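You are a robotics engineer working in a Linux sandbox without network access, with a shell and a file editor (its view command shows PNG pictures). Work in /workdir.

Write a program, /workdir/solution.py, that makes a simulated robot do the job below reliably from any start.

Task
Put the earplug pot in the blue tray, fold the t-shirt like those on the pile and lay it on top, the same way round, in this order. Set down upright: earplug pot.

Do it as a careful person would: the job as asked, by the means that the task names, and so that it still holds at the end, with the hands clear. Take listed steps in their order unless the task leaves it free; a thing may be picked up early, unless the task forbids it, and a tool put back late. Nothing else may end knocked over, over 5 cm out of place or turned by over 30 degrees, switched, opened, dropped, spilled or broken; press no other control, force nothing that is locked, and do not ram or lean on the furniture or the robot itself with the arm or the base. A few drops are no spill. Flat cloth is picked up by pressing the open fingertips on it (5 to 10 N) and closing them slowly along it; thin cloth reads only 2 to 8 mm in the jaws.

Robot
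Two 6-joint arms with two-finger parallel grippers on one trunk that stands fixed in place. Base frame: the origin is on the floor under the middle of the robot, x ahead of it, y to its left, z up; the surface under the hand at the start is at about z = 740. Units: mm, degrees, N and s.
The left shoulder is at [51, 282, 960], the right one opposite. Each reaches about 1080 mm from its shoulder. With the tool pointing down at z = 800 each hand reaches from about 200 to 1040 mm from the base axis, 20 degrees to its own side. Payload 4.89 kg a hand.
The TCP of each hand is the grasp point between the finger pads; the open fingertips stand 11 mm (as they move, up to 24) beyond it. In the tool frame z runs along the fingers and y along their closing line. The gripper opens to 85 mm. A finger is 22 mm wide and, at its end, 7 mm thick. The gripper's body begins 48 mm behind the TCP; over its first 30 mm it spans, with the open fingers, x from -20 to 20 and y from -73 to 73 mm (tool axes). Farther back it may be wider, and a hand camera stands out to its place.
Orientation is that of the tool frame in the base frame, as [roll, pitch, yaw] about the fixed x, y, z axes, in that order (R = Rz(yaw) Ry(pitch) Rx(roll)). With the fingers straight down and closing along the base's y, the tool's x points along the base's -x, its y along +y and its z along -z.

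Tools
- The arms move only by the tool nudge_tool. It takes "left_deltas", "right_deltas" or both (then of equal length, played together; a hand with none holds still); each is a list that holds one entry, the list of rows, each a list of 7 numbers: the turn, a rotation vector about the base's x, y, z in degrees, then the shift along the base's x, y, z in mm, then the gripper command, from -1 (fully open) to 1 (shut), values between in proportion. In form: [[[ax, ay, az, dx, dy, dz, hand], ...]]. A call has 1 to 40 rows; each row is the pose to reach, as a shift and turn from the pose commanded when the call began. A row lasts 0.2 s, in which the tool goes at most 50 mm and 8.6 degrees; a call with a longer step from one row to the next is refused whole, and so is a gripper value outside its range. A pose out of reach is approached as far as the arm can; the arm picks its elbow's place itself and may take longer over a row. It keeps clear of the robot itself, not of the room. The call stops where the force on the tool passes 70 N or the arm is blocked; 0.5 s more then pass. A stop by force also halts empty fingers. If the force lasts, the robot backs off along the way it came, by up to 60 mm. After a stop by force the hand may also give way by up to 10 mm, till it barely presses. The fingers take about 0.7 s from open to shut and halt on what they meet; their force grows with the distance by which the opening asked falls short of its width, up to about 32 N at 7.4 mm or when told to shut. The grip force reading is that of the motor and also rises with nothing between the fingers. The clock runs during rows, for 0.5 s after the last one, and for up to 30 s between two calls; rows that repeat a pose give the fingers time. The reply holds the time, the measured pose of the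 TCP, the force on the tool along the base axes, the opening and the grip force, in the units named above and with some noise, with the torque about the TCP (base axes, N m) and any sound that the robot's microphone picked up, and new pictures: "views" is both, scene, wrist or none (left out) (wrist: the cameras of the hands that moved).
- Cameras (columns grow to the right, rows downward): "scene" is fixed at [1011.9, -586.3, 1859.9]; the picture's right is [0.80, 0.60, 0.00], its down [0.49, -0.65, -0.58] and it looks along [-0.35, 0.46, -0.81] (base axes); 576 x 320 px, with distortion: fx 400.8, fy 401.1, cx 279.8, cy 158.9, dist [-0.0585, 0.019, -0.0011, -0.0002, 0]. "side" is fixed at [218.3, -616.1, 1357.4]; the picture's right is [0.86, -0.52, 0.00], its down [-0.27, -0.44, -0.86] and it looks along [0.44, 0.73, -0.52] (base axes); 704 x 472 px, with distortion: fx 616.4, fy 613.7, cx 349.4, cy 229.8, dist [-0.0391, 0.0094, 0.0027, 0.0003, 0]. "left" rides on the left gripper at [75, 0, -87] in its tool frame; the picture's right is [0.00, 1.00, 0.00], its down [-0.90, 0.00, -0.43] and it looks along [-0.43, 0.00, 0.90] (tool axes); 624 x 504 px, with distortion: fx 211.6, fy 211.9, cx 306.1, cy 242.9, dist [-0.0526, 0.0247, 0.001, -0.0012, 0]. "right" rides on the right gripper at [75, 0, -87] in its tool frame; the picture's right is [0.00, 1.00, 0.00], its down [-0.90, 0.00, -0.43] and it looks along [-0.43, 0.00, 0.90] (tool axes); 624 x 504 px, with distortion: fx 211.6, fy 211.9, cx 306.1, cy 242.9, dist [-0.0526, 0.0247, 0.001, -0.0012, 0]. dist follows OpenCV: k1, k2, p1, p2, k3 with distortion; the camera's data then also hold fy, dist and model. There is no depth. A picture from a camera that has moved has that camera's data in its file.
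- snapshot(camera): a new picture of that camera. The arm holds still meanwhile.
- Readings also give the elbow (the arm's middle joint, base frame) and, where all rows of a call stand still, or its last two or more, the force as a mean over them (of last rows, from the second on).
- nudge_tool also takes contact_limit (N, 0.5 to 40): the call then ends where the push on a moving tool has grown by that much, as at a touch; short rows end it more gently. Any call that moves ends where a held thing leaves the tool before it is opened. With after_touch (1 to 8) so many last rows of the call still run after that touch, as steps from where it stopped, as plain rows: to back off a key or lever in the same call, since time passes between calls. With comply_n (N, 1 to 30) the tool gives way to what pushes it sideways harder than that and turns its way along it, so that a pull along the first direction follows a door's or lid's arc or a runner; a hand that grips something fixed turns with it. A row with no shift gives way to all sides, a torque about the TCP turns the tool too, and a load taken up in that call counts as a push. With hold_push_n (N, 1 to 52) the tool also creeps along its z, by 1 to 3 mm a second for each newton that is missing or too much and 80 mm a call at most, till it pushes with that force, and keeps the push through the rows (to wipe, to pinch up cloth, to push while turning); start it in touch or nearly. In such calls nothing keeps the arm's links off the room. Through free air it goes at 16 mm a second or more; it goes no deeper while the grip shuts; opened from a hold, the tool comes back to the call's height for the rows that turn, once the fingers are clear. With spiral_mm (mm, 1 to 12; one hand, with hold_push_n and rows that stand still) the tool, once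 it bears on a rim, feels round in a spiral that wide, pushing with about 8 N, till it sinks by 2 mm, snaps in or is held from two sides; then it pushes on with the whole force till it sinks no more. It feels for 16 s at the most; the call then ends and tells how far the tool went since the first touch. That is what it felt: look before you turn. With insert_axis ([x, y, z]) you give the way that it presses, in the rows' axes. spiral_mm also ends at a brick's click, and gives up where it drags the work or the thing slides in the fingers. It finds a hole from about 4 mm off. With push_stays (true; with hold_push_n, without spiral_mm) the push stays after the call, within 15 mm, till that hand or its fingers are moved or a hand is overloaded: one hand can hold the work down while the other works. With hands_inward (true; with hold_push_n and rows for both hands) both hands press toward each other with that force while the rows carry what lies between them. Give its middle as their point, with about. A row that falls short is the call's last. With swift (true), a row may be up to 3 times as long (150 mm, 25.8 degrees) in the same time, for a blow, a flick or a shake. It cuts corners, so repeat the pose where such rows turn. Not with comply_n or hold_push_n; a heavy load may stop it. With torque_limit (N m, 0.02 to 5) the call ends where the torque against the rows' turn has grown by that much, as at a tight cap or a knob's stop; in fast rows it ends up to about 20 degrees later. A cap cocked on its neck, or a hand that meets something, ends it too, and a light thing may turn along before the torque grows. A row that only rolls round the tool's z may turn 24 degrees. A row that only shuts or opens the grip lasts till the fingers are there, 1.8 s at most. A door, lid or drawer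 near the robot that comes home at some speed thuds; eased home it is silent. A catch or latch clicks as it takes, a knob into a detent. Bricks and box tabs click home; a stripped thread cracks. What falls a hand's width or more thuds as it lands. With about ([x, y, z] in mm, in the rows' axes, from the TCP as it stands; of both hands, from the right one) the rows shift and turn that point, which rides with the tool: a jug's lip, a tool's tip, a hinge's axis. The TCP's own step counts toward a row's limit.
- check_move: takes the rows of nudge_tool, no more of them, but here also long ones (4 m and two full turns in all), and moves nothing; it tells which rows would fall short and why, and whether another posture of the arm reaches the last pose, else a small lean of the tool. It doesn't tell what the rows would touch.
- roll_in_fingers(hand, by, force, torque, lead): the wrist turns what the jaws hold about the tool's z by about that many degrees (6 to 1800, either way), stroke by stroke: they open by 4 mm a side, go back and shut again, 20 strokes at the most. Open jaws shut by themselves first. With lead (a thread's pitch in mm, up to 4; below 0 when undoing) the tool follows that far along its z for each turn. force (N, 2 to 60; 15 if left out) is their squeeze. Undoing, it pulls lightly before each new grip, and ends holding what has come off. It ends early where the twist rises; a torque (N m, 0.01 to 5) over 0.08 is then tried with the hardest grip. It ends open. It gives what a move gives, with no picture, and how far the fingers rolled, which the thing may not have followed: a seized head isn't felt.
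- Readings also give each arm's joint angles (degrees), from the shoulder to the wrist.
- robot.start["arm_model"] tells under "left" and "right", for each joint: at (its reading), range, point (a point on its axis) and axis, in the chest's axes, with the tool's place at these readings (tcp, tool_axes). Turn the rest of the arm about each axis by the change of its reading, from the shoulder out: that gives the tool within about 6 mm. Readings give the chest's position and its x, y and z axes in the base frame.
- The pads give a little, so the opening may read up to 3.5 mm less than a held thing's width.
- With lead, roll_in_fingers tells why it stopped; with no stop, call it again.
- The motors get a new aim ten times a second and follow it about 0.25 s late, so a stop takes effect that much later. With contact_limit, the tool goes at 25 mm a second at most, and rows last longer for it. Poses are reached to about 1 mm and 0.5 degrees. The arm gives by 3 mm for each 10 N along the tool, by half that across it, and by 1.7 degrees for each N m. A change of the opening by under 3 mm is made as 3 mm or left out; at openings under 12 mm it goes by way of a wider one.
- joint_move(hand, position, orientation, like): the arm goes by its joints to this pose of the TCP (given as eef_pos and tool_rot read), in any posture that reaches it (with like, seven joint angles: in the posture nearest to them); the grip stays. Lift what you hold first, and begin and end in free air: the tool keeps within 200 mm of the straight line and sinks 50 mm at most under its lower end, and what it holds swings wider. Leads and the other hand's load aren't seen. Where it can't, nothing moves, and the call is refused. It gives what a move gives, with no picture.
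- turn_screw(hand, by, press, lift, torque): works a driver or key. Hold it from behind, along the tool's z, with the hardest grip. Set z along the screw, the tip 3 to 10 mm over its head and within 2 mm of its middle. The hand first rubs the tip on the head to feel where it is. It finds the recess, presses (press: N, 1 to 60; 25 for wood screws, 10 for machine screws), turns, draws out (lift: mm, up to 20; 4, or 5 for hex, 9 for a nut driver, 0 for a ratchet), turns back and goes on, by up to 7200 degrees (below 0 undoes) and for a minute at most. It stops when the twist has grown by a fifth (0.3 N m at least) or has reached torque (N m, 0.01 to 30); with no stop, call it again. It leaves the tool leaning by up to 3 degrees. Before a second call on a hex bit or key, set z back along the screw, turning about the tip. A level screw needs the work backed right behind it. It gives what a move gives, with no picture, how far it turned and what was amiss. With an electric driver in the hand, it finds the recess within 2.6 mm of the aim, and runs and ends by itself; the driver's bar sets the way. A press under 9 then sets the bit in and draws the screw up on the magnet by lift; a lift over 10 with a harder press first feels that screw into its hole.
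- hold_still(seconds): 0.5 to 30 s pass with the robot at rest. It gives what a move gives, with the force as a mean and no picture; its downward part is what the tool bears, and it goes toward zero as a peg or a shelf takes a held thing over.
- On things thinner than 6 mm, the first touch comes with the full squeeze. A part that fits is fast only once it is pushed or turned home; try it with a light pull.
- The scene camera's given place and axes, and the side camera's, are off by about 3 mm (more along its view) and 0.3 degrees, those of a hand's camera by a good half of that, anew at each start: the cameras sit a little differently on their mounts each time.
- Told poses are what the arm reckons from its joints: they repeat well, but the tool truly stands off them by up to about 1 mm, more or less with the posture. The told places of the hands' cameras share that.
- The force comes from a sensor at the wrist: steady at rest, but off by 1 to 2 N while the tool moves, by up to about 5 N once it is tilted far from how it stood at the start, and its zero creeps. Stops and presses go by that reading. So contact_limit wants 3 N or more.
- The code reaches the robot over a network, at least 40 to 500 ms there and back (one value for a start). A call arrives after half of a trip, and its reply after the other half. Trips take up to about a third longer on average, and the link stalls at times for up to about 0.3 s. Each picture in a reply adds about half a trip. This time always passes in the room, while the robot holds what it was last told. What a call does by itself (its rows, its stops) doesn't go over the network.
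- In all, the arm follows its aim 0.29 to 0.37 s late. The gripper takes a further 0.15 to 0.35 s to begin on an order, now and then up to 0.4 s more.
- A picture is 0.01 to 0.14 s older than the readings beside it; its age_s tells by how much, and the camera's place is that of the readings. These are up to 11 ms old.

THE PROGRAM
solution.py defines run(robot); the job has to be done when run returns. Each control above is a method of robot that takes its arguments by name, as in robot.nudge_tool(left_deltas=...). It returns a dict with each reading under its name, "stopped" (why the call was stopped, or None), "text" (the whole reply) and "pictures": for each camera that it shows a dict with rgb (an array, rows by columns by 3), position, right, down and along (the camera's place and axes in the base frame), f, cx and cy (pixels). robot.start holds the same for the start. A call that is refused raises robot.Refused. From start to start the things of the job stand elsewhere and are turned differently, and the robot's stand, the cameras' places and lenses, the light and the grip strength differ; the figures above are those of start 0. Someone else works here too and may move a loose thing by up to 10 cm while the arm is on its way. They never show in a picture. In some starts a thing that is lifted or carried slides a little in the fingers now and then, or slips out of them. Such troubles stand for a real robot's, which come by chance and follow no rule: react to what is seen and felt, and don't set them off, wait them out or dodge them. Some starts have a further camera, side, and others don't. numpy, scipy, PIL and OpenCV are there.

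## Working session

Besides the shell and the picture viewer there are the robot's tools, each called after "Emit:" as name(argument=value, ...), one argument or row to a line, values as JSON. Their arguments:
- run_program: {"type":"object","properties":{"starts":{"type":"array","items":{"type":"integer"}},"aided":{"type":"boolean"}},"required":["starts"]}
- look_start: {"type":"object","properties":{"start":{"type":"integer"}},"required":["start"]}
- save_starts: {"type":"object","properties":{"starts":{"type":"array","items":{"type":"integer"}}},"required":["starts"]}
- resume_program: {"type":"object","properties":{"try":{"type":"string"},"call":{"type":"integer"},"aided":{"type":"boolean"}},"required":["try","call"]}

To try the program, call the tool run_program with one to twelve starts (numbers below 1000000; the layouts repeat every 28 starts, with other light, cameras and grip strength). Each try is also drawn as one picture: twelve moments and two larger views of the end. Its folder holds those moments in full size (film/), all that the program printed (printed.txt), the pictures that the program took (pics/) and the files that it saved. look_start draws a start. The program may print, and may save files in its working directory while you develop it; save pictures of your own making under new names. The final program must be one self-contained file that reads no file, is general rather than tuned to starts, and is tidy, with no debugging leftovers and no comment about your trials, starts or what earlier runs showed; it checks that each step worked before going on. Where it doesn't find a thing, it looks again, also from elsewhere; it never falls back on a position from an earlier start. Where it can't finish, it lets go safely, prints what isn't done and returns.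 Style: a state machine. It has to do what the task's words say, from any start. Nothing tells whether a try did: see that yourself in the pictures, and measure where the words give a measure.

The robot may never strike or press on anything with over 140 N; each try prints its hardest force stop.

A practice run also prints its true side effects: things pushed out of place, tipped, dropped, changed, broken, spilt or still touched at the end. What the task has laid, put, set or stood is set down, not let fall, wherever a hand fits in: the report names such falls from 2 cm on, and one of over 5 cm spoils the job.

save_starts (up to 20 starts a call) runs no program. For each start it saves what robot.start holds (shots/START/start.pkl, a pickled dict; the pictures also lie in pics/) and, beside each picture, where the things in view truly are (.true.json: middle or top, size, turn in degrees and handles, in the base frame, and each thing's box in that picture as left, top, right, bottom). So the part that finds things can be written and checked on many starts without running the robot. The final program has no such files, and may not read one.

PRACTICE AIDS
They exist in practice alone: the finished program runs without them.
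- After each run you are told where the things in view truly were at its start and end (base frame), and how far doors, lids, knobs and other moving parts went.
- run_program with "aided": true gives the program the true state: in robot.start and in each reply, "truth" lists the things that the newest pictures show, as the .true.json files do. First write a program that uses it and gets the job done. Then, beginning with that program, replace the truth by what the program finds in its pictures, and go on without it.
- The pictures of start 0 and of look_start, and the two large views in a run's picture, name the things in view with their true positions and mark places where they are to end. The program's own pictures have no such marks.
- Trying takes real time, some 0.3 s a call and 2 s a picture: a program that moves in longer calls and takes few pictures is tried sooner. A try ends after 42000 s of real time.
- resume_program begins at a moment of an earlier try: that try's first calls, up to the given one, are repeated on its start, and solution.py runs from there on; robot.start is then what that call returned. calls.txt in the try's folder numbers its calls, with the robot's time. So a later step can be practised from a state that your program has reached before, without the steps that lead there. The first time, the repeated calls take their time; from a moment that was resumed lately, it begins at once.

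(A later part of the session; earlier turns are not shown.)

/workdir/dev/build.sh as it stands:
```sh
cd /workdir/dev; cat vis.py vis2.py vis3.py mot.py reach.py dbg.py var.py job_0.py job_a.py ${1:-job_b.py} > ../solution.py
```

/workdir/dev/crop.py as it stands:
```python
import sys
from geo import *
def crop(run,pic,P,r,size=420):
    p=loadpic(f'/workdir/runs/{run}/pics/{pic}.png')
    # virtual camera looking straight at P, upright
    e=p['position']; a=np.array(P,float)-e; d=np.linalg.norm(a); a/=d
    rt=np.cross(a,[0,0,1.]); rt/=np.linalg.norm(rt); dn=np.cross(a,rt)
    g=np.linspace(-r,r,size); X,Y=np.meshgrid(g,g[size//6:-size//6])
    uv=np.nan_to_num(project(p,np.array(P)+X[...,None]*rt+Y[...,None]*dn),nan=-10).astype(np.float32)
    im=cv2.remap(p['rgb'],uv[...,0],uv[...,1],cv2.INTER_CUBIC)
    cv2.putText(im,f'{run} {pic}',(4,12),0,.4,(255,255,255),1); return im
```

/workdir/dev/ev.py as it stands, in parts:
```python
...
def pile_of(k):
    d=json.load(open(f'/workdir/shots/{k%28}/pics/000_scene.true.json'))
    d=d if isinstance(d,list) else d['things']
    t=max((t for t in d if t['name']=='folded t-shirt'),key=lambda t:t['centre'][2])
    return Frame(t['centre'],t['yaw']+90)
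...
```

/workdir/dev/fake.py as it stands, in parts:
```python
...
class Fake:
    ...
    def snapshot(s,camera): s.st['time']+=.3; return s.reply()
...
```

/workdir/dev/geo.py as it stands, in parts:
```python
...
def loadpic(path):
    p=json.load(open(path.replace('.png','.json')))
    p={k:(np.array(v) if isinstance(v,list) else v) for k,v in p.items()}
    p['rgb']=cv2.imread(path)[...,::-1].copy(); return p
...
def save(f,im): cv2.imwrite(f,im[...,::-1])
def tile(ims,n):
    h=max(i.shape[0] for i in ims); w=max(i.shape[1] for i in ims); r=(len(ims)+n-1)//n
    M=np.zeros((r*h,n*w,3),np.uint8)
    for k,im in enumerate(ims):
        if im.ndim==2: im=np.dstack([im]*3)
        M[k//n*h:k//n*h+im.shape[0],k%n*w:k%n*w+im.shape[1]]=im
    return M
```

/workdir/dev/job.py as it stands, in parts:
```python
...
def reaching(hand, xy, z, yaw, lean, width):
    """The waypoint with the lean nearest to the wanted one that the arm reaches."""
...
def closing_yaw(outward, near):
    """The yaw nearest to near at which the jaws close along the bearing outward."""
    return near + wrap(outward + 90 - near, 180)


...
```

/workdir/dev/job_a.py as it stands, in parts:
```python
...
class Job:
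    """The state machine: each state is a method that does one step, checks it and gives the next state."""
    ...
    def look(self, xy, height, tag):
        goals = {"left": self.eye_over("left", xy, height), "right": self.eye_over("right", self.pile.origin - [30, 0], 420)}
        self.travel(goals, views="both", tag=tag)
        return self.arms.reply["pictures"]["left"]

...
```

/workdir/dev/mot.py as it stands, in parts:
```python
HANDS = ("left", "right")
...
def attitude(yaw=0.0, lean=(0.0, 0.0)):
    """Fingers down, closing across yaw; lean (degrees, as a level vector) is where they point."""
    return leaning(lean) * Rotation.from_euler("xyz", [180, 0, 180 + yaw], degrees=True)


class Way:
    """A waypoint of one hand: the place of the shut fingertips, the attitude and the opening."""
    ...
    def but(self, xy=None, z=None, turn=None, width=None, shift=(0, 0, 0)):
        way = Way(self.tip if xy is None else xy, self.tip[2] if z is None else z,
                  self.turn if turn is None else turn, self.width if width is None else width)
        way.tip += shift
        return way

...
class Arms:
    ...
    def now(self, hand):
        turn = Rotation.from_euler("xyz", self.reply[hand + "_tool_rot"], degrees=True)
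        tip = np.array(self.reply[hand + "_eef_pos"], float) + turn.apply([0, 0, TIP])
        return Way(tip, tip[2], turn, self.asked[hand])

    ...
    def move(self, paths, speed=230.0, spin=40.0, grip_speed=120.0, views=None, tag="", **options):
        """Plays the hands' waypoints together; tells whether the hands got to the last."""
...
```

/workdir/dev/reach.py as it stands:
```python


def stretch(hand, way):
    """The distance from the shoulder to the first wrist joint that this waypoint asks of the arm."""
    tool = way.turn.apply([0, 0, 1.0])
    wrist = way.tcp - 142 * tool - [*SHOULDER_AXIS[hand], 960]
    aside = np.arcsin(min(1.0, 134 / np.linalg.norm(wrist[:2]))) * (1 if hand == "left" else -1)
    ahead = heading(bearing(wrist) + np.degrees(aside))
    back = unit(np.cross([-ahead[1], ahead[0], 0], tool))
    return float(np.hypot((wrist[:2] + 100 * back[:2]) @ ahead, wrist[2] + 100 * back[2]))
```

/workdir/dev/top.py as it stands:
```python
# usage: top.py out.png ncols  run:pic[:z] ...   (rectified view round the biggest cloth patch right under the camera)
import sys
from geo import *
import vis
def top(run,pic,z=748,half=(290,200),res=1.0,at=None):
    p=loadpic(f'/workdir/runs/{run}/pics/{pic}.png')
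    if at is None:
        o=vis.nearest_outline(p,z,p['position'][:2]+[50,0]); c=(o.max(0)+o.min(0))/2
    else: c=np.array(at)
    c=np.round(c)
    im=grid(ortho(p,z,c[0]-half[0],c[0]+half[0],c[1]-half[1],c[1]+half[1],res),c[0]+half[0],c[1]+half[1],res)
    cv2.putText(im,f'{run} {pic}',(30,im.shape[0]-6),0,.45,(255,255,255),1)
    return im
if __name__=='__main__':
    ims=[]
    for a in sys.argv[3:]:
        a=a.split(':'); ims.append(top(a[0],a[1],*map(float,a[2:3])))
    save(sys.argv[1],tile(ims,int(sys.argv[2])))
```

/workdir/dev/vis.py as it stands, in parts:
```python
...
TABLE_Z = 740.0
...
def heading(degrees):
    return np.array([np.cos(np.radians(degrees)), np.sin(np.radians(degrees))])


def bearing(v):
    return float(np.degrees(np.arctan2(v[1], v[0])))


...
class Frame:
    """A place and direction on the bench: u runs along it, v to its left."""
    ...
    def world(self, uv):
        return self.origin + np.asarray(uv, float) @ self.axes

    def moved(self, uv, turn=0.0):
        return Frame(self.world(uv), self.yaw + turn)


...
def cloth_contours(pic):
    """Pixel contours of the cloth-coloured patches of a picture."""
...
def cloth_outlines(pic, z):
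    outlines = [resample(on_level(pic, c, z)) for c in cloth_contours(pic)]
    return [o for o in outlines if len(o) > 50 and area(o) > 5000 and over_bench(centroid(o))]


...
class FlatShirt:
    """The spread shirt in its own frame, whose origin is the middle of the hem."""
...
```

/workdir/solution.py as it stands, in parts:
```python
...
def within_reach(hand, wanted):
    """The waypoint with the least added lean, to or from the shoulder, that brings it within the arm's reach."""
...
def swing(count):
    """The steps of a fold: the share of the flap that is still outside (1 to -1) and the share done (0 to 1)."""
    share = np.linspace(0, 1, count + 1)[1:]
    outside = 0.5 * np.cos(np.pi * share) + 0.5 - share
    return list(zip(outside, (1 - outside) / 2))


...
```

View /workdir/dev/o.png

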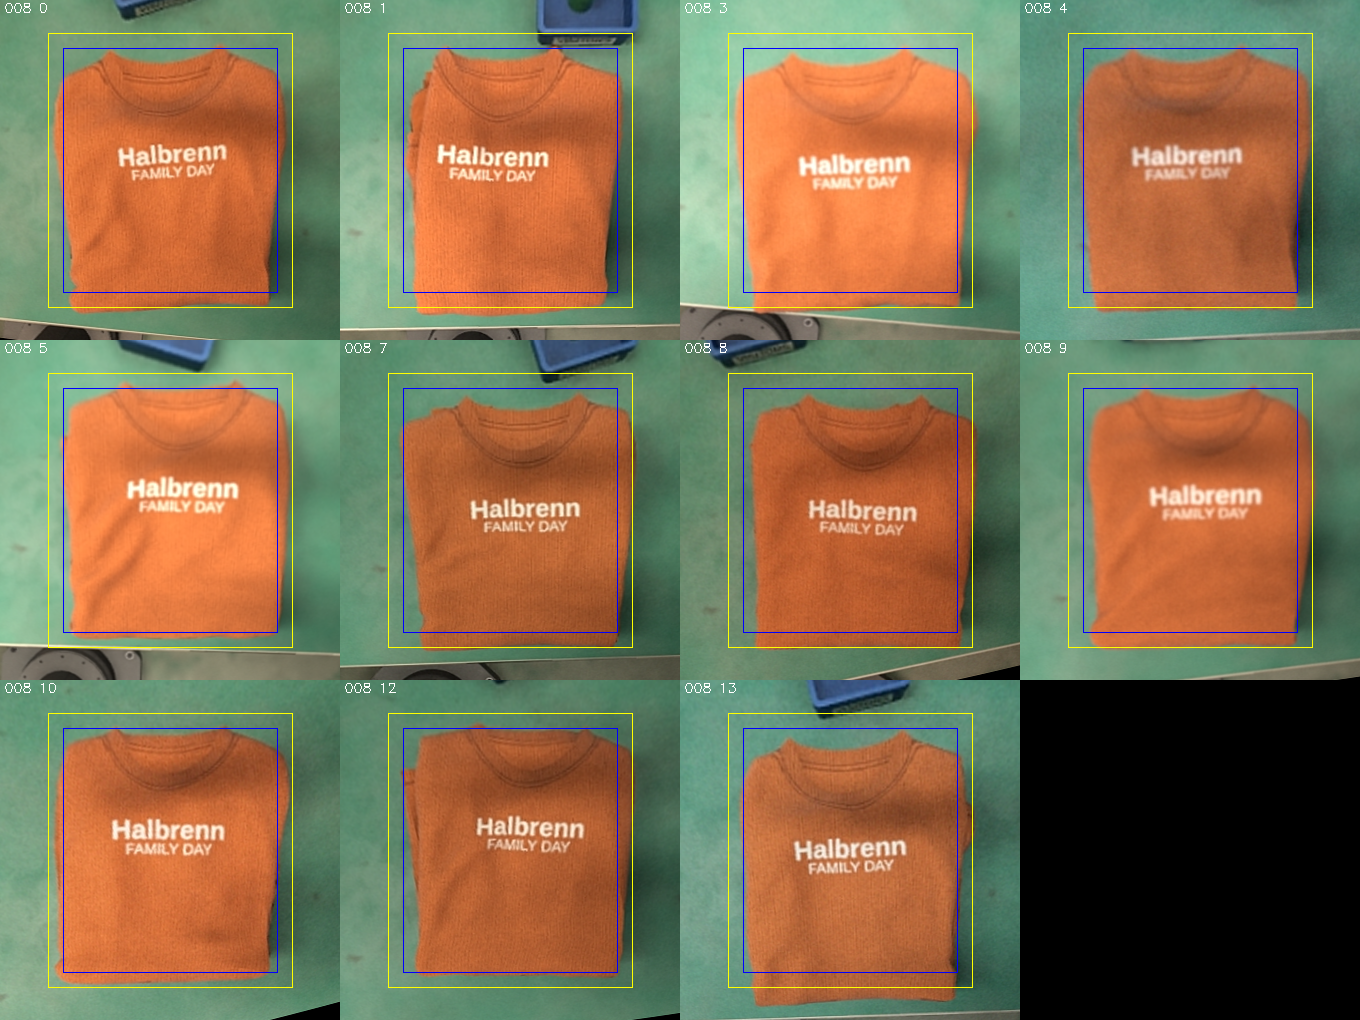

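```bash
cd /workdir/dev; cat > obl.py <<'E'
import sys,glob
from geo import *
import ev,crop
ims=[]
for k in map(int,sys.argv[3:]):
    P=ev.pile_of(k); run=f'{sys.argv[2]}_start{k}'
    fs=sorted(glob.glob(f'/workdir/runs/{run}/pics/*_side.png'))
    f=fs[-1] if len(fs)>1 else sorted(glob.glob(f'/workdir/runs/{run}/pics/*_scene.png'))[-1]
    ims.append(crop.crop(run,f.split('/')[-1][:-4],[*P.origin,800],200,440))
save(sys.argv[1],tile(ims,3))
E
python3 obl.py o.png 008 0 1 3 4 5 7 8 9 10 12 13; grep -vE "^ +true" ../runs/008_start2/log.txt | sed -n '24,60p' | cut -c1-260
```

```text
== seek_pot
found [776.1, -318.6] None [774.6, -321.1]
== view_shirt
  t=30.6 (120) look shirt: l [641,178,1149] d[0,0,0] s625 F[0.1,-0.1,-0.3] w85.0 g0.1 | r [557,-250,1049] d[0,0,0] s481 F[-0.1,-0.1,0.0] w85.0 g0.0 
shirt [377.3, 224.3] -0.21 180.7 461.0 9.4
bench 351.1
pull (10, 0)
== fold_side
  t=34.5 (151) above: l [734,-30,744] d[0,1,-1] s701 F[0.2,-0.4,-0.5] w33.5 g0.1 | r [397,53,745] d[0,0,0] s467 F[0.1,0.0,0.1] w34.3 g0.0 
  t=38.1 (429) pinch: l [742,-18,742] d[0,-1,-2] s700 F[-0.8,-0.9,5.9] w2.7 g16.0 | r [397,67,742] d[0,-1,-3] s480 F[0.8,-1.3,4.4] w3.1 g38.5 
  t=39.5 (603) pull: l [743,-27,746] d[0,1,-3] s707 F[-0.2,0.6,0.4] w2.7 g15.9 | r [396,52,747] d[0,0,-2] s466 F[0.5,0.9,0.1] w3.1 g39.1 
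  t=43.2 (1142) fold: l [744,222,760] d[0,0,0] s583 F[-0.2,-0.2,-1.3] w2.7 g16.3 | r [397,165,758] d[0,0,0] s645 F[0.7,0.0,-1.2] w3.1 g39.2 
  t=46.0 (1331) release: l [744,222,805] d[0,0,0] s580 F[-0.6,0.1,-1.9] w26.1 g0.0 | r [397,165,803] d[0,0,0] s646 F[0.1,0.1,-1.4] w26.5 g0.1 
== check_side
  t=49.6 (1363) look: l [642,214,1149] d[-1,0,0] s616 F[0.2,0.5,-0.4] w84.6 g0.2 | r [557,-250,1049] d[0,0,0] s481 F[-0.5,0.1,0.1] w85.0 g0.1 
side -1 46.9 [376.3, 213.9] -0.45 {-1: (65.7, 97.6, 103.8), 1: (148.6, 180.9, nan)} ({cen: [636,242,744], cor: [[852,113,746],[766,485,742],[378,394,742],[377,112,743]], top: 768, own: [[379,177,756],[378,394,742],[766,485,742],[766,245,751]], nec: [860,209,74
== fold_side
  t=54.5 (1393) above: r [397,386,745] d[0,0,0] s765 F[-0.1,0.0,-0.1] w33.5 g0.0 
  t=58.1 (1560) pinch: r [398,371,742] d[1,0,-4] s751 F[-1.2,1.6,6.1] w3.1 g38.5 
  t=61.9 (1929) fold: r [396,276,755] d[-1,-2,-3] s604 F[0.4,-0.2,0.8] w3.1 g38.5 
  t=64.8 (2088) release: r [397,276,799] d[0,0,0] s598 F[0.4,0.1,0.8] w26.5 g0.0 
== check_side
  t=68.8 (2107) look: l [641,213,1149] d[0,0,0] s615 F[0.3,0.3,-0.2] w84.6 g0.1 | r [556,-249,1049] d[-1,0,0] s481 F[0.0,-0.2,-0.3] w85.0 g0.0 
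side 1 3.6 [373.1, 225.3] -0.95 {-1: (110.4, 111.5, 110.3), 1: (99.2, 118.5, 164.1)} ({cen: [631,235,746], cor: [[850,116,746],[728,469,742],[375,320,750],[375,112,743]], top: 768, own: [[377,177,756],[381,274,757],[728,469,742],[763,247,751]], nec: [856,212,7
== fold_side
  t=72.5 (2129) above: l [715,462,746] d[0,0,1] s545 F[0.4,0.0,0.3] w33.9 g0.0 
  t=76.0 (2295) pinch: l [716,448,742] d[1,1,-3] s545 F[0.1,1.5,6.2] w2.0 g38.9 
  t=79.8 (2488) fold: l [711,220,766] d[0,-1,-2] s598 F[0.4,0.3,0.7] w2.0 g38.7 
  t=82.7 (2615) release: l [711,220,810] d[0,0,-1] s596 F[0.9,0.4,0.3] w26.1 g0.0 
== check_side
  t=85.4 (2630) look: l [638,222,1149] d[0,0,0] s610 F[-0.3,-0.1,-0.1] w85.0 g0.1 | r [557,-250,1050] d[0,0,1] s481 F[0.2,-0.2,-0.4] w85.0 g0.1 
side 1 6.0 [373.0, 190.5] -1.80 {-1: (75.9, 74.1, 70.0), 1: (136.1, 149.9, 161.7)} ({cen: [631,221,747], cor: [[850,119,745],[838,328,749],[376,321,750],[375,112,743]], top: 778, own: [[377,177,756],[383,264,754],[719,215,765],[760,248,752]], nec: [854,215,742
== fold_side
  t=90.2 (2668) above: l [731,333,746] d[0,0,1] s565 F[0.0,0.3,0.5] w34.3 g0.1 | r [506,320,744] d[0,0,-1] s756 F[-0.1,0.0,0.0] w33.9 g0.1 
  t=93.7 (2873) pinch: l [731,318,744] d[0,0,-2] s568 F[-0.3,2.4,6.2] w3.5 g39.0 | r [506,307,743] d[1,1,-1] s743 F[0.8,1.5,6.0] w3.5 g14.0 
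  t=97.5 (3153) fold: l [728,269,765] d[-1,0,-3] s595 F[0.5,0.7,0.8] w3.1 g38.9 | r [504,277,754] d[0,-1,-4] s661 F[0.1,0.2,0.5] w3.5 g13.4 
  t=100.2 (3317) release: l [728,270,810] d[0,0,-1] s593 F[0.5,0.2,-0.3] w26.5 g0.1 | r [504,278,799] d[0,0,0] s655 F[0.2,0.0,0.2] w26.5 g0.1 
```

View /workdir/dev/o.png

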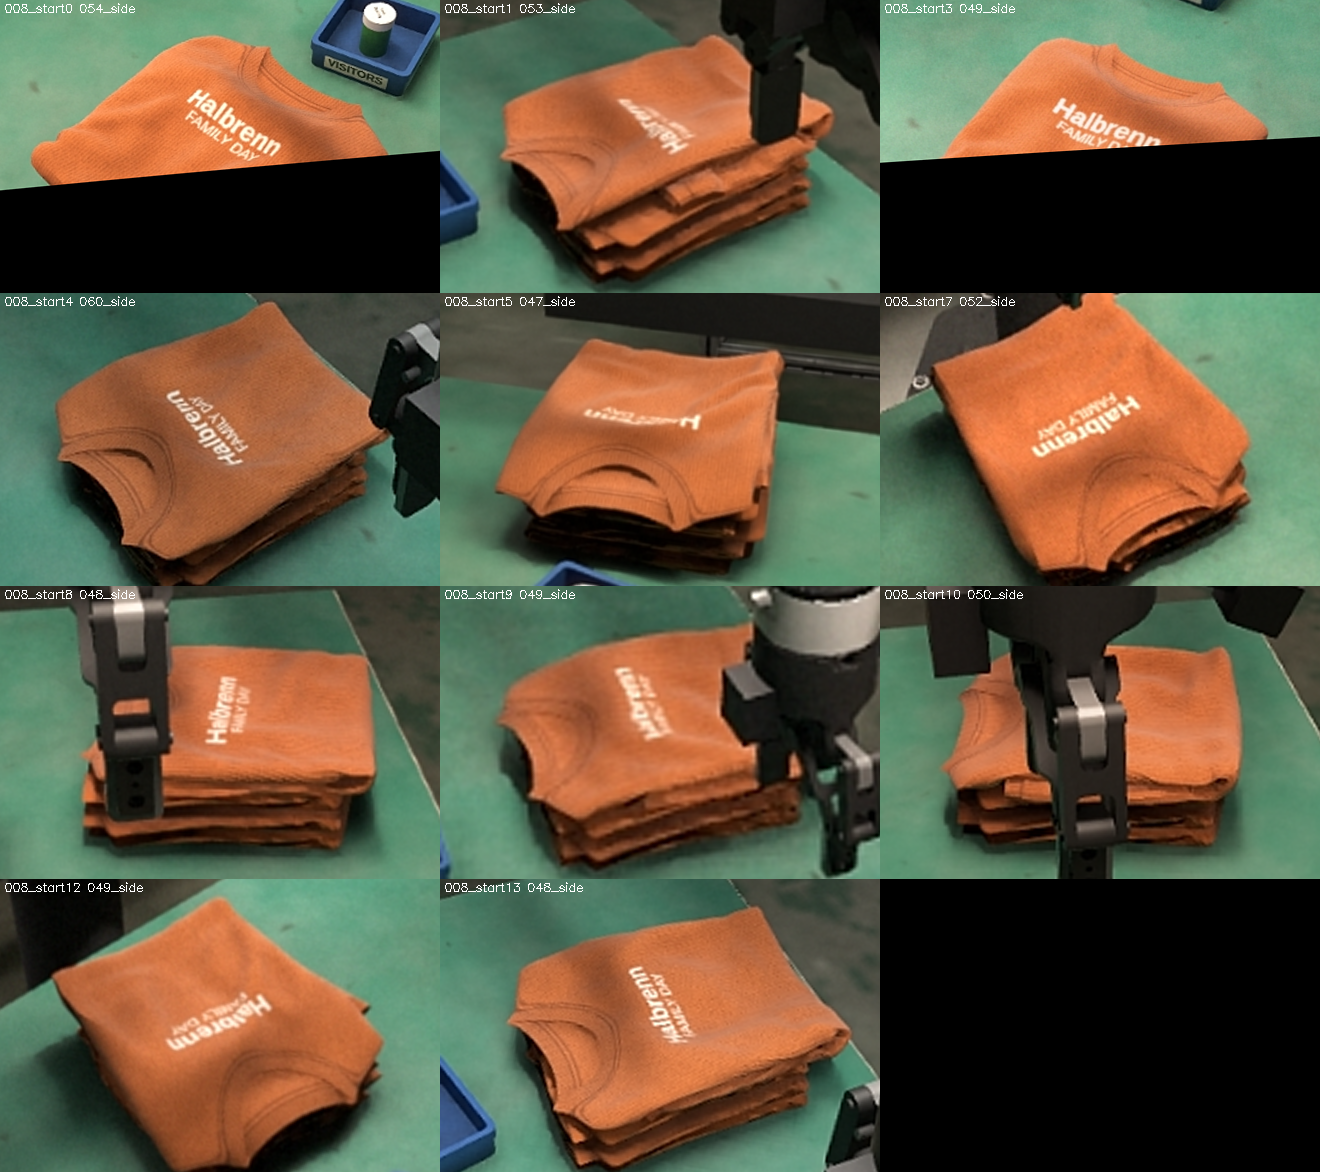

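```bash
cd /workdir/dev; ls ../runs/008_start2/pics/*_left.png | xargs -n1 basename | tr '\n' ' '; cat > oc.py <<'E'
import sys
from geo import *
import vis
ims=[]
for a in sys.argv[3:]:
    run,pic=a.split(':'); p=loadpic(f'/workdir/runs/{run}/pics/{pic}.png'); im=p['rgb'].copy()
    for c in vis.cloth_contours(p): cv2.polylines(im,[np.round(c).astype(np.int32)],True,(255,255,0),1)
    cv2.putText(im,a,(4,12),0,.45,(255,255,255),1); ims.append(im[:400])
save(sys.argv[1],tile(ims,int(sys.argv[2])))
E
grep -vE "^ +true" ../runs/008_start1/log.txt | sed -n '/== view_shirt/,/== check_side/p' | cut -c1-260;  ls ../runs/008_start1/pics/*_left.png | xargs -n1 basename | tr '\n' ' '
```

```text
000_left.png 002_left.png 012_left.png 020_left.png 027_left.png 034_left.png 041_left.png 048_left.png 054_left.png == view_shirt
  t=31.4 (132) look shirt: l [688,364,1149] d[0,0,0] s627 F[-0.1,-0.4,-0.2] w85.3 g0.0 | r [522,-113,1049] d[0,0,0] s507 F[0.2,-0.3,-0.2] w85.3 g0.0 
shirt [420.2, 368.6] -1.25 180.7 493.4 0.80
bench 378.1
pull (170, 0)
== fold_side
  t=35.3 (153) above: l [776,103,746] d[1,-1,1] s672 F[0.4,-0.2,0.3] w34.3 g0.2 | r [436,197,746] d[0,0,1] s612 F[0.2,0.0,0.2] w34.0 g0.2 
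  t=38.9 (420) pinch: l [784,115,742] d[0,-1,-3] s676 F[-1.4,-1.4,5.3] w3.2 g6.5 | r [437,212,742] d[0,0,-4] s626 F[0.0,-1.3,4.7] w3.5 g27.6 
  t=41.9 (901) pull: l [780,-52,746] d[-1,2,-3] s753 F[0.2,0.2,0.7] w2.7 g4.5 | r [433,35,746] d[0,0,-3] s475 F[0.2,0.3,0.3] w3.5 g27.6 
  t=45.7 (1389) fold: l [786,202,760] d[0,0,0] s630 F[0.5,-0.5,0.7] w2.7 g4.6 | r [436,148,759] d[0,0,1] s649 F[-0.9,-1.0,2.2] w3.5 g27.8 
  t=48.5 (1584) release: l [787,202,804] d[0,0,-1] s628 F[0.7,-0.5,-0.1] w25.9 g0.0 | r [436,148,804] d[0,0,0] s651 F[-0.9,-0.8,2.0] w25.7 g0.0 
== check_side
000_left.png 002_left.png 012_left.png 020_left.png 027_left.png 035_left.png 040_left.png 048_left.png 052_left.png 
```

```bash
cd /workdir/dev; python3 oc.py o.png 2 008_start2:012_left 008_start2:020_left 008_start1:020_left 008_start1:027_left; python3 top.py o2.png 3 008_start1:020_left 008_start1:027_left 008_start1:035_left 008_start8:020_left 008_start8:027_left 008_start8:035_left
```

```text
(no output)
```

View /workdir/dev/o.png

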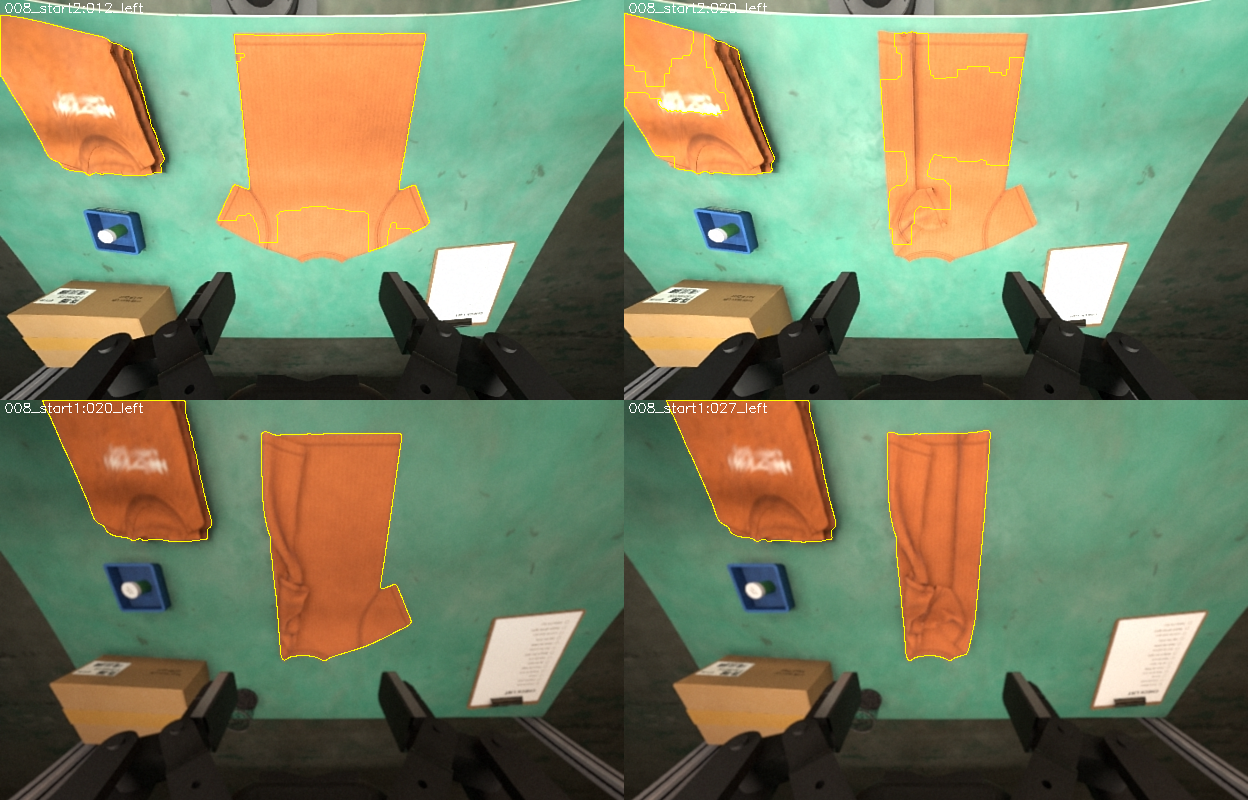

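View /workdir/dev/o2.png

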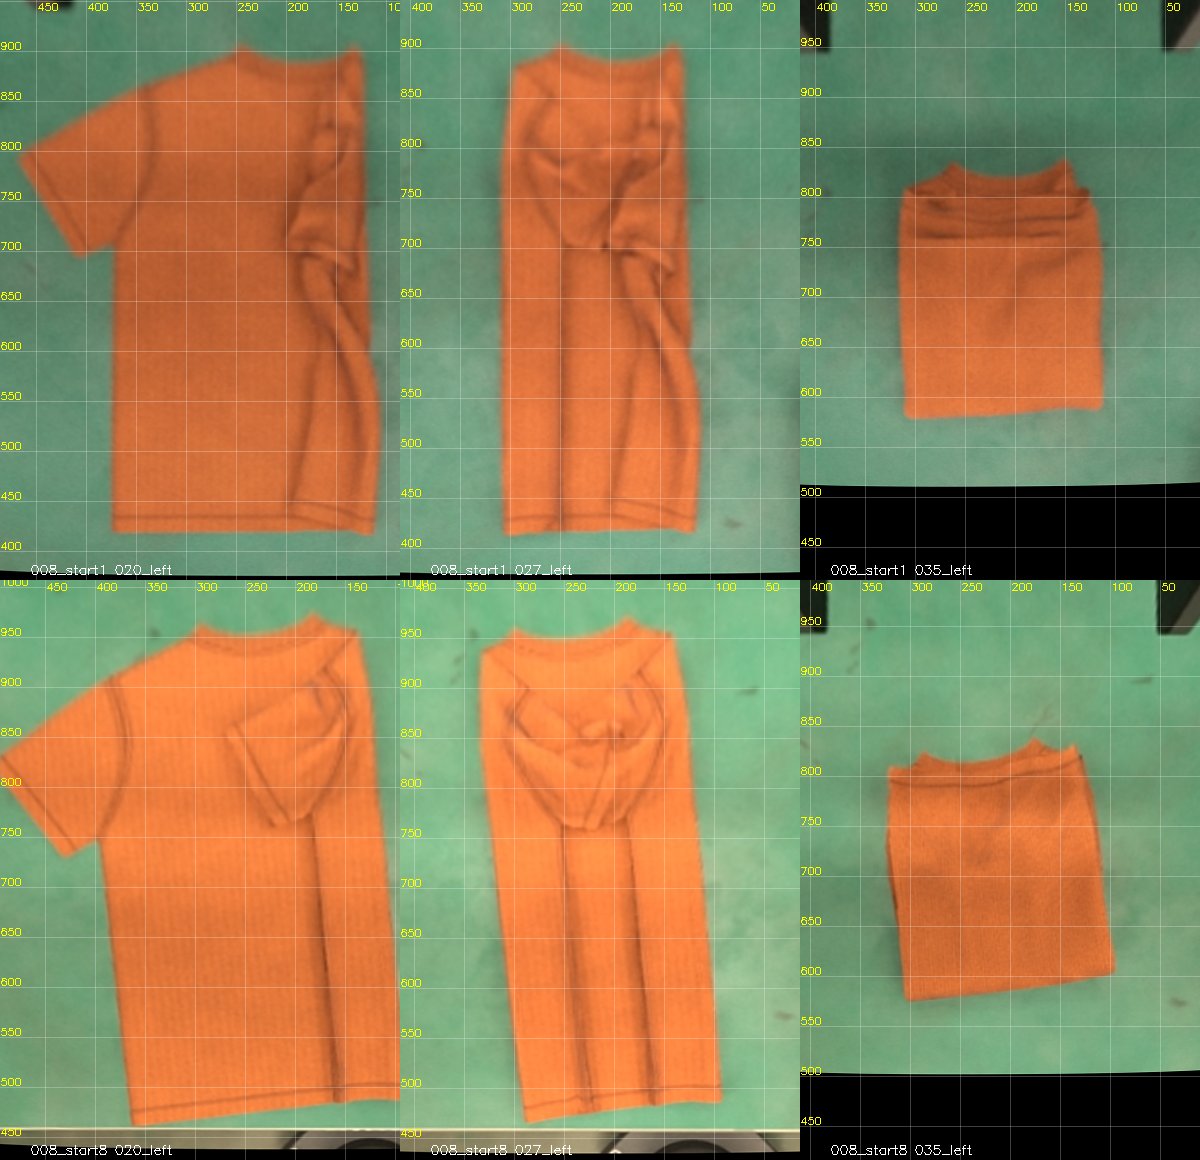

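```bash
cd /workdir/dev; ls ../runs/008_start1/film; for k in 0 1 3 4 5 7 8 9 10 12 13; do echo -n "$k: "; grep -E "^pull" ../runs/008_start$k/log.txt | tr '\n' ' '; grep -E "pinch:" ../runs/008_start$k/log.txt | head -2 | grep -oE "w[0-9.]+ g[0-9.]+" | tr '\n' ' '; echo; done; cat ../runs/008_start1/calls.txt | sed -n '14,22p' | cut -c1-200
```

```text
00_0s.png
01_9s.png
02_28s.png
03_39s.png
04_51s.png
05_66s.png
06_84s.png
07_96s.png
08_107s.png
09_119s.png
10_136s.png
11_146s.png
0: pull (60, 0) w2.4 g6.9 w2.8 g4.0 w3.8 g7.3 w3.5 g10.7 
1: pull (170, 0) w3.2 g6.5 w3.5 g27.6 w3.2 g7.5 w4.3 g6.3 
3: pull (60, 0) w4.3 g14.4 w4.3 g7.8 w3.6 g41.5 w3.6 g41.6 
4: pull (80, 6) w3.2 g10.7 w3.6 g7.4 w3.2 g15.6 w3.6 g5.7 
5: pull (0, 0) w3.6 g6.4 w3.9 g16.8 w2.4 g4.0 w4.5 g14.7 
7: pull (0, 0) w2.9 g21.8 w3.6 g20.5 w3.6 g33.7 w3.6 g33.7 
8: pull (110, 6) w3.2 g42.6 w3.6 g42.8 w2.4 g42.3 w2.8 g20.1 
9: pull (100, 0) w2.4 g31.9 w3.1 g4.8 w3.5 g4.9 w3.8 g3.1 
10: pull (0, 0) w2.9 g33.2 w3.2 g34.0 w2.9 g9.9 w3.2 g15.6 
12: pull (90, 0) w4.1 g7.9 w3.6 g25.2 w3.1 g9.9 w4.1 g15.9 
13: pull (0, 0) w3.2 g32.2 w3.6 g31.8 w3.6 g31.6 w2.9 g31.9 
14 41.9 s nudge_tool
15 45.7 s nudge_tool
16 48.5 s nudge_tool
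17 51.5 s nudge_tool
18 55.8 s nudge_tool
19 59.4 s nudge_tool
20 63.2 s nudge_tool
21 66.0 s nudge_tool
22 69.4 s nudge_tool
```

View /workdir/runs/008_start1/film.png

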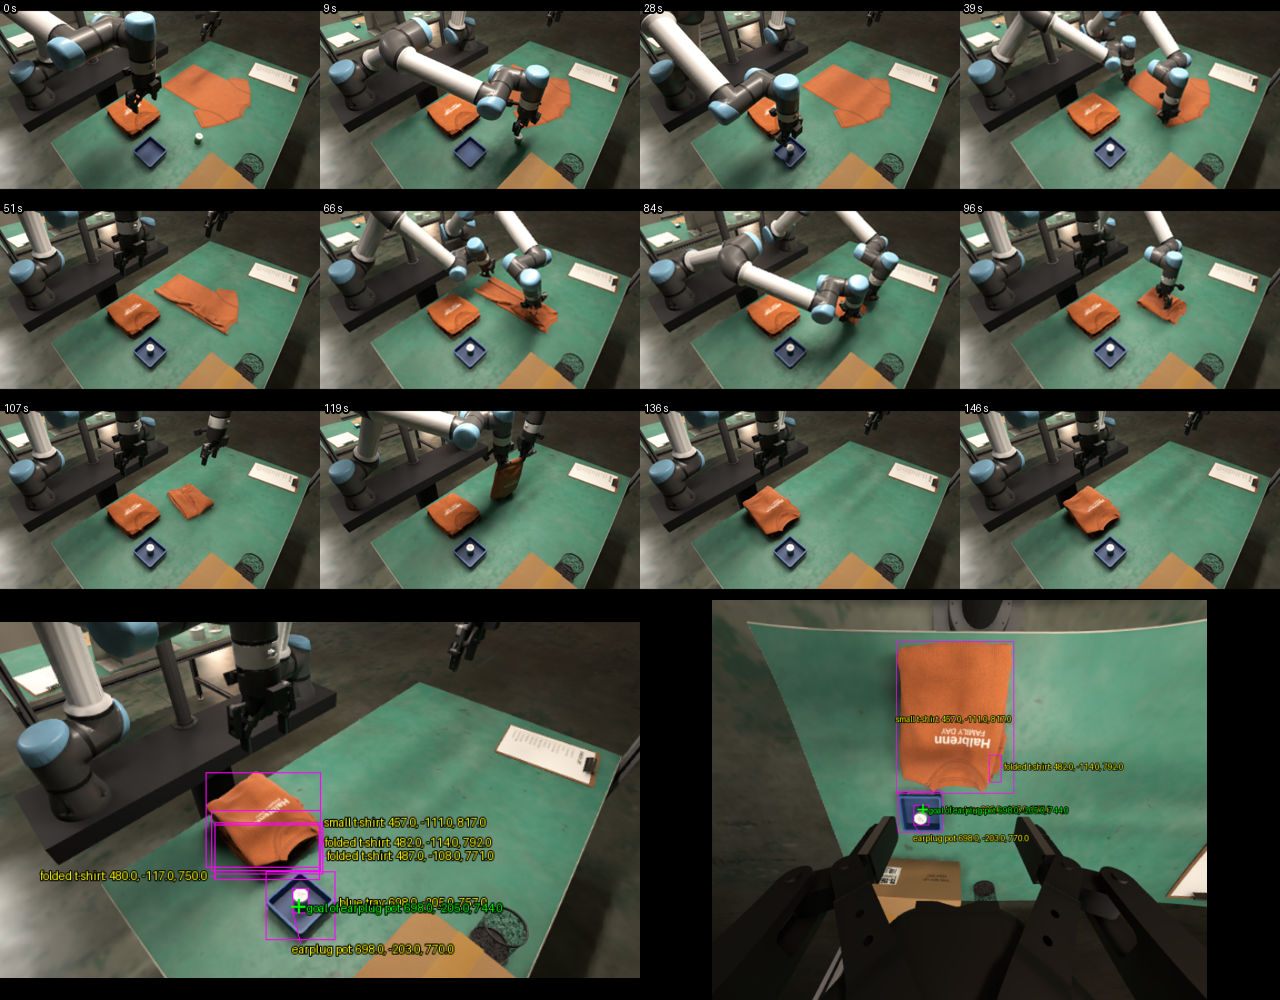

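```bash
cd /workdir/dev; cat > /tmp/g.py <<'E'
import sys; sys.path.insert(0,'/workdir/dev')
from geo import *
import vis, numpy as np
p=loadpic('/workdir/runs/008_start1/pics/012_left.png')
o=max(vis.cloth_outlines(p,742.5),key=vis.area); s=vis.FlatShirt(o)
print(s.frame.origin,s.frame.yaw,s.half_width,s.cuffs)
E
python3 /tmp/g.py; grep -E "^pile" ../runs/008_start1/log.txt; sed -n '10,17p' ../runs/008_start1/calls.txt
```

```text
[420.16355662 368.58328896] -1.2490104427938036 180.67079973416367 {1: (array([374.36974487, 277.64764814]), array([277.80579708, 217.72973211])), -1: (array([ 374.93719864, -276.41479943]), array([ 279.05858317, -217.41764872]))}
pile [476.9, -113.0] -0.10 (234.9, 206.8) 802.0
pile [476.9, -113.1] -0.06 (234.8, 206.9) 802.0
10 28.1 s nudge_tool
11 31.4 s nudge_tool
12 35.3 s nudge_tool
13 38.9 s nudge_tool
14 41.9 s nudge_tool
15 45.7 s nudge_tool
16 48.5 s nudge_tool
17 51.5 s nudge_tool
```

```bash
cd /workdir/dev; cat > job_r.py <<'E'

def run(robot):
    job = Job(robot); arms = job.arms
    arms.asked = {h: 0.0 for h in HANDS}
    frame = Frame((420.16, 368.58), -1.249).moved((0, -170))
    upper, lower = np.array([374.94, -276.41]), np.array([279.06, -217.42]); side = -1
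    out = bearing(upper - lower) - 90
    grips = {"left": (upper + (lower - upper) * .2 - heading(out) * 26, out), "right": (np.array([20, -180.67 + 26]), -90)}
    yaws = {hand: closing_yaw(outward, 0) for hand, (_, outward) in grips.items()}
    lines = {"right": 99.4, "left": 112.4}
    def shots():
        for c in ("side", "scene"): robot.snapshot(camera=c)
    shots()
    paths = {}
    for hand, (uv, _) in grips.items():
        free = max(side * uv[1] - lines[hand], 20)
        land = 13 if hand == "right" else 15 if side < 0 else 23
        paths[hand] = [reaching(hand, frame.world((uv[0], side * (lines[hand] + free * s + 6 * t))),
                                TABLE_Z + 5 + t * land + (0.95 * free - 4) * (1 - abs(s) ** 1.5),
                                frame.yaw + yaws[hand] * s, frame.axes[1] * side * 30 * t) for s, t in swing(14)]
    arms.move(paths, tag="fold", views="both"); shots()
    paths = {}
    for hand in HANDS:
        way = arms.now(hand).but(width=26)
        paths[hand] = [way, way] + [within_reach(hand, way.but(shift=[0, 0, rise])) for rise in (4, 45)]
    arms.move(paths, speed=110, grip_speed=70, tag="release", views="both"); shots()
    arms.move({h: [arms.now(h).but(z=840)] for h in HANDS}, tag="up", views="both"); shots()
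    job.pile = Frame((477, -113), 0)
    job.look(frame.world((190, 0)), 520, "look"); shots()
E
sh build.sh job_r.py
```

```text
(no output)
```

Emit:
resume_program(
  try="008_start1",
  call=14,
  aided=true,
)

```text
start 1: the program ran to its end; ended at 60 s after 14 calls; force stops 0; side effects: none; picture: runs/009_start1/film.png
truly, at the start (base frame, mm): earplug pot middle [820.0, -6.0, 766.0], turned -150.0 degrees; tray top [698.0, -205.0, 744.0], turned -90.0 degrees; small t-shirt middle [680.0, 362.0, 742.0], its own corners (two of the hem, then the upper outer ends) [[417.0, 185.0, 742.0], [424.0, 549.0, 742.0], [813.0, 633.0, 743.0], [801.0, 85.0, 742.0]], the middle of its top edge [904.0, 357.0, 742.0], 100% lying open; blue tray middle [698.0, -205.0, 757.0], turned -90.0 degrees; folded t-shirt middle [482.0, -114.0, 792.0], turned -91.0 degrees; folded t-shirt middle [487.0, -108.0, 771.0], turned -90.0 degrees; folded t-shirt middle [480.0, -117.0, 750.0], turned -92.0 degrees; carton middle [1000.0, -250.0, 810.0], turned -94.0 degrees
truly, at the end (base frame, mm): earplug pot middle [698.0, -203.0, 770.0], turned -149.0 degrees; tray top [698.0, -205.0, 744.0], turned -90.0 degrees; small t-shirt middle [671.0, 229.0, 746.0], its own corners (two of the hem, then the upper outer ends) [[435.0, 195.0, 753.0], [418.0, 378.0, 742.0], [806.0, 465.0, 742.0], [712.0, 223.0, 750.0]], the middle of its top edge [896.0, 187.0, 742.0], 75% lying open; folded t-shirt middle [482.0, -114.0, 792.0], turned -91.0 degrees; folded t-shirt middle [487.0, -108.0, 771.0], turned -90.0 degrees; folded t-shirt middle [480.0, -117.0, 750.0], turned -92.0 degrees; blue tray middle [698.0, -205.0, 757.0], turned -90.0 degrees
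```

```bash
cd /workdir/dev; cat ../runs/009_start1/log.txt | cut -c1-200; ls ../runs/009_start1/pics/*.png | xargs -n1 basename | tr '\n' ' '; python3 - <<'E'
import glob
from geo import *
import crop
fs=sorted(glob.glob('/workdir/runs/009_start1/pics/*_side.png'))[-5:]
fs2=sorted(glob.glob('/workdir/runs/009_start1/pics/*_scene.png'))
ims=[crop.crop('009_start1',f.split('/')[-1][:-4],[640,150,750],300,600) for f in fs]
save('o.png',tile(ims,2))
E
```

```text
variant {}
  t=46.6 (654) fold: l [786,203,760] d[0,0,0] s630 F[0.3,-0.6,0.9] w2.7 g5.2 | r [436,148,758] d[0,0,0] s649 F[-1.0,-1.0,2.5] w3.5 g28.1 
      true earplug pot (698, -203, 770, 0)
      true folded t-shirt (482, -114, 792, 0)
      true blue tray (698, -205, 757, 0)
  t=50.9 (812) release: l [786,202,805] d[0,0,0] s628 F[1.0,-0.3,-0.1] w25.9 g0.1 | r [436,148,803] d[0,0,0] s650 F[-0.9,-0.9,2.1] w25.7 g0.0 
  t=53.5 (864) up: l [786,203,840] d[0,0,0] s628 F[0.8,-0.8,-0.4] w25.9 g0.1 | r [436,148,840] d[0,0,0] s653 F[-0.8,-0.6,2.1] w25.7 g0.1 
  t=58.0 (954) look: l [682,195,1149] d[0,0,0] s652 F[0.0,0.0,-0.2] w84.8 g0.1 | r [522,-113,1049] d[0,0,0] s507 F[0.0,0.2,0.4] w84.8 g0.0 
021_side.png 022_scene.png 023_left.png 023_right.png 023_scene.png 024_side.png 025_scene.png 026_left.png 026_right.png 026_scene.png 027_side.png 028_scene.png 029_left.png 029_right.png 029_scene.png 030_side.png 031_scene.png 032_left.png 032_right.png 032_scene.png 033_side.png 034_scene.png 
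```

View /workdir/dev/o.png

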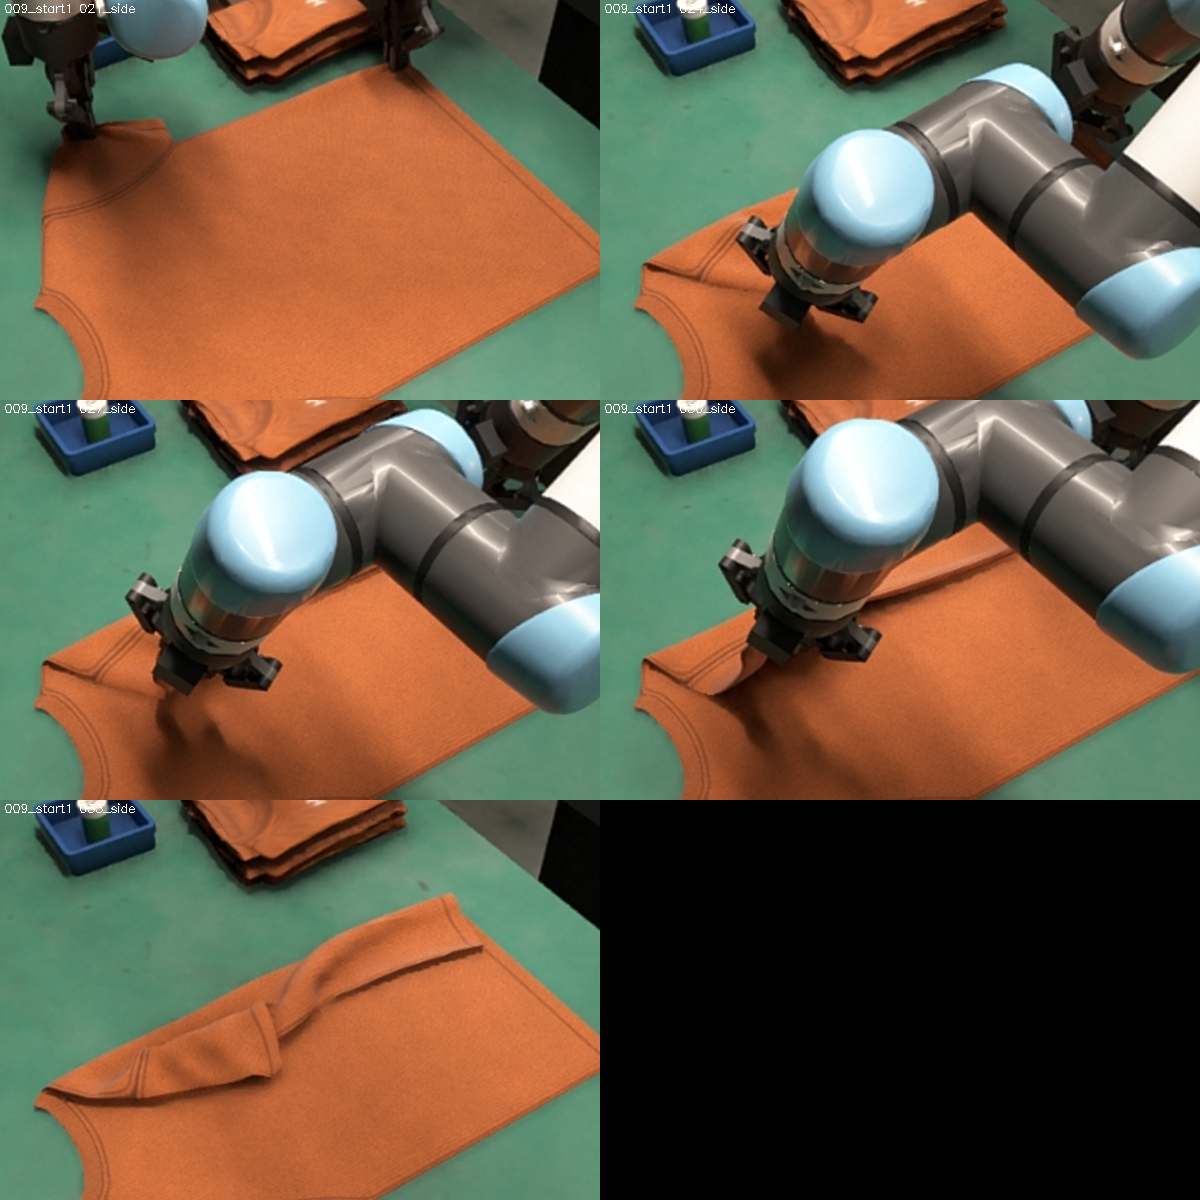

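```bash
cd /workdir/dev; python3 - <<'E'
import glob
from geo import *
import crop
ims=[]
for n in ('023','026','029'):
    p=loadpic(f'/workdir/runs/009_start1/pics/{n}_left.png'); ims.append(cv2.resize(p['rgb'][150:400,160:460],None,fx=1.4,fy=1.4,interpolation=cv2.INTER_CUBIC))
for n in ('023','026','029'):
    ims.append(cv2.resize(crop.crop('009_start1',n+'_scene',[786,190,780],130,420),(420,350)))
save('o.png',tile(ims,3))
E
```

```text
(no output)
```

View /workdir/dev/o.png

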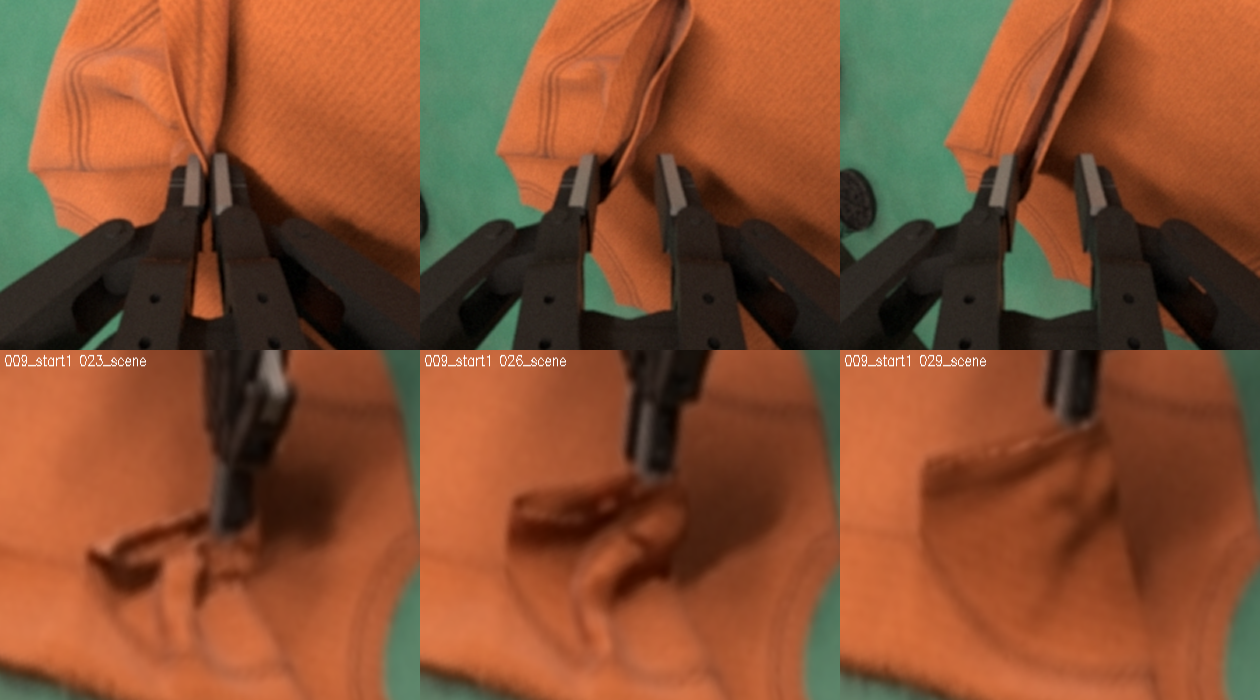

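```bash
cd /workdir/dev; python3 - <<'E'
s=open('job_r.py').read()
i=s.index('    arms.move(paths, tag="fold"')
s=s[:i].replace("    shots()\n","")+'''    arms.move(paths, tag="fold")
    paths = {}
    for hand in HANDS:
        way = arms.now(hand).but(width=26)
        paths[hand] = [way, way] + [within_reach(hand, way.but(shift=[0, 0, rise])) for rise in (4, 45)]
    arms.move(paths, speed=110, grip_speed=70, tag="release")
    r = arms.now("right")
    arms.move({"right": [r.but(z=850), Way((600, 130), 810, attitude(15, (62, 15)), 85)]}, tag="eye", views="wrist")
    def step(ways, tag, **k):
        arms.move({"left": ways, "right": [arms.now("right")]}, tag=tag, views="wrist", **k)
    w = arms.now("left")
    step([w.but(width=60)] * 4, "wide")
    step([w.but(width=26, turn=attitude(0))] * 2, "upright")
    step([w.but(width=26, turn=attitude(0, (0, 25)))] * 2, "other lean")
    step([w.but(width=26, turn=attitude(0), z=748)] * 2, "down")
    step([w.but(width=50, turn=attitude(0), z=748)] * 2 + [w.but(width=50, turn=attitude(0), z=800)], "spread up")
'''
open('job_r.py','w').write(s)
E
sh build.sh job_r.py
```

```text
(no output)
```

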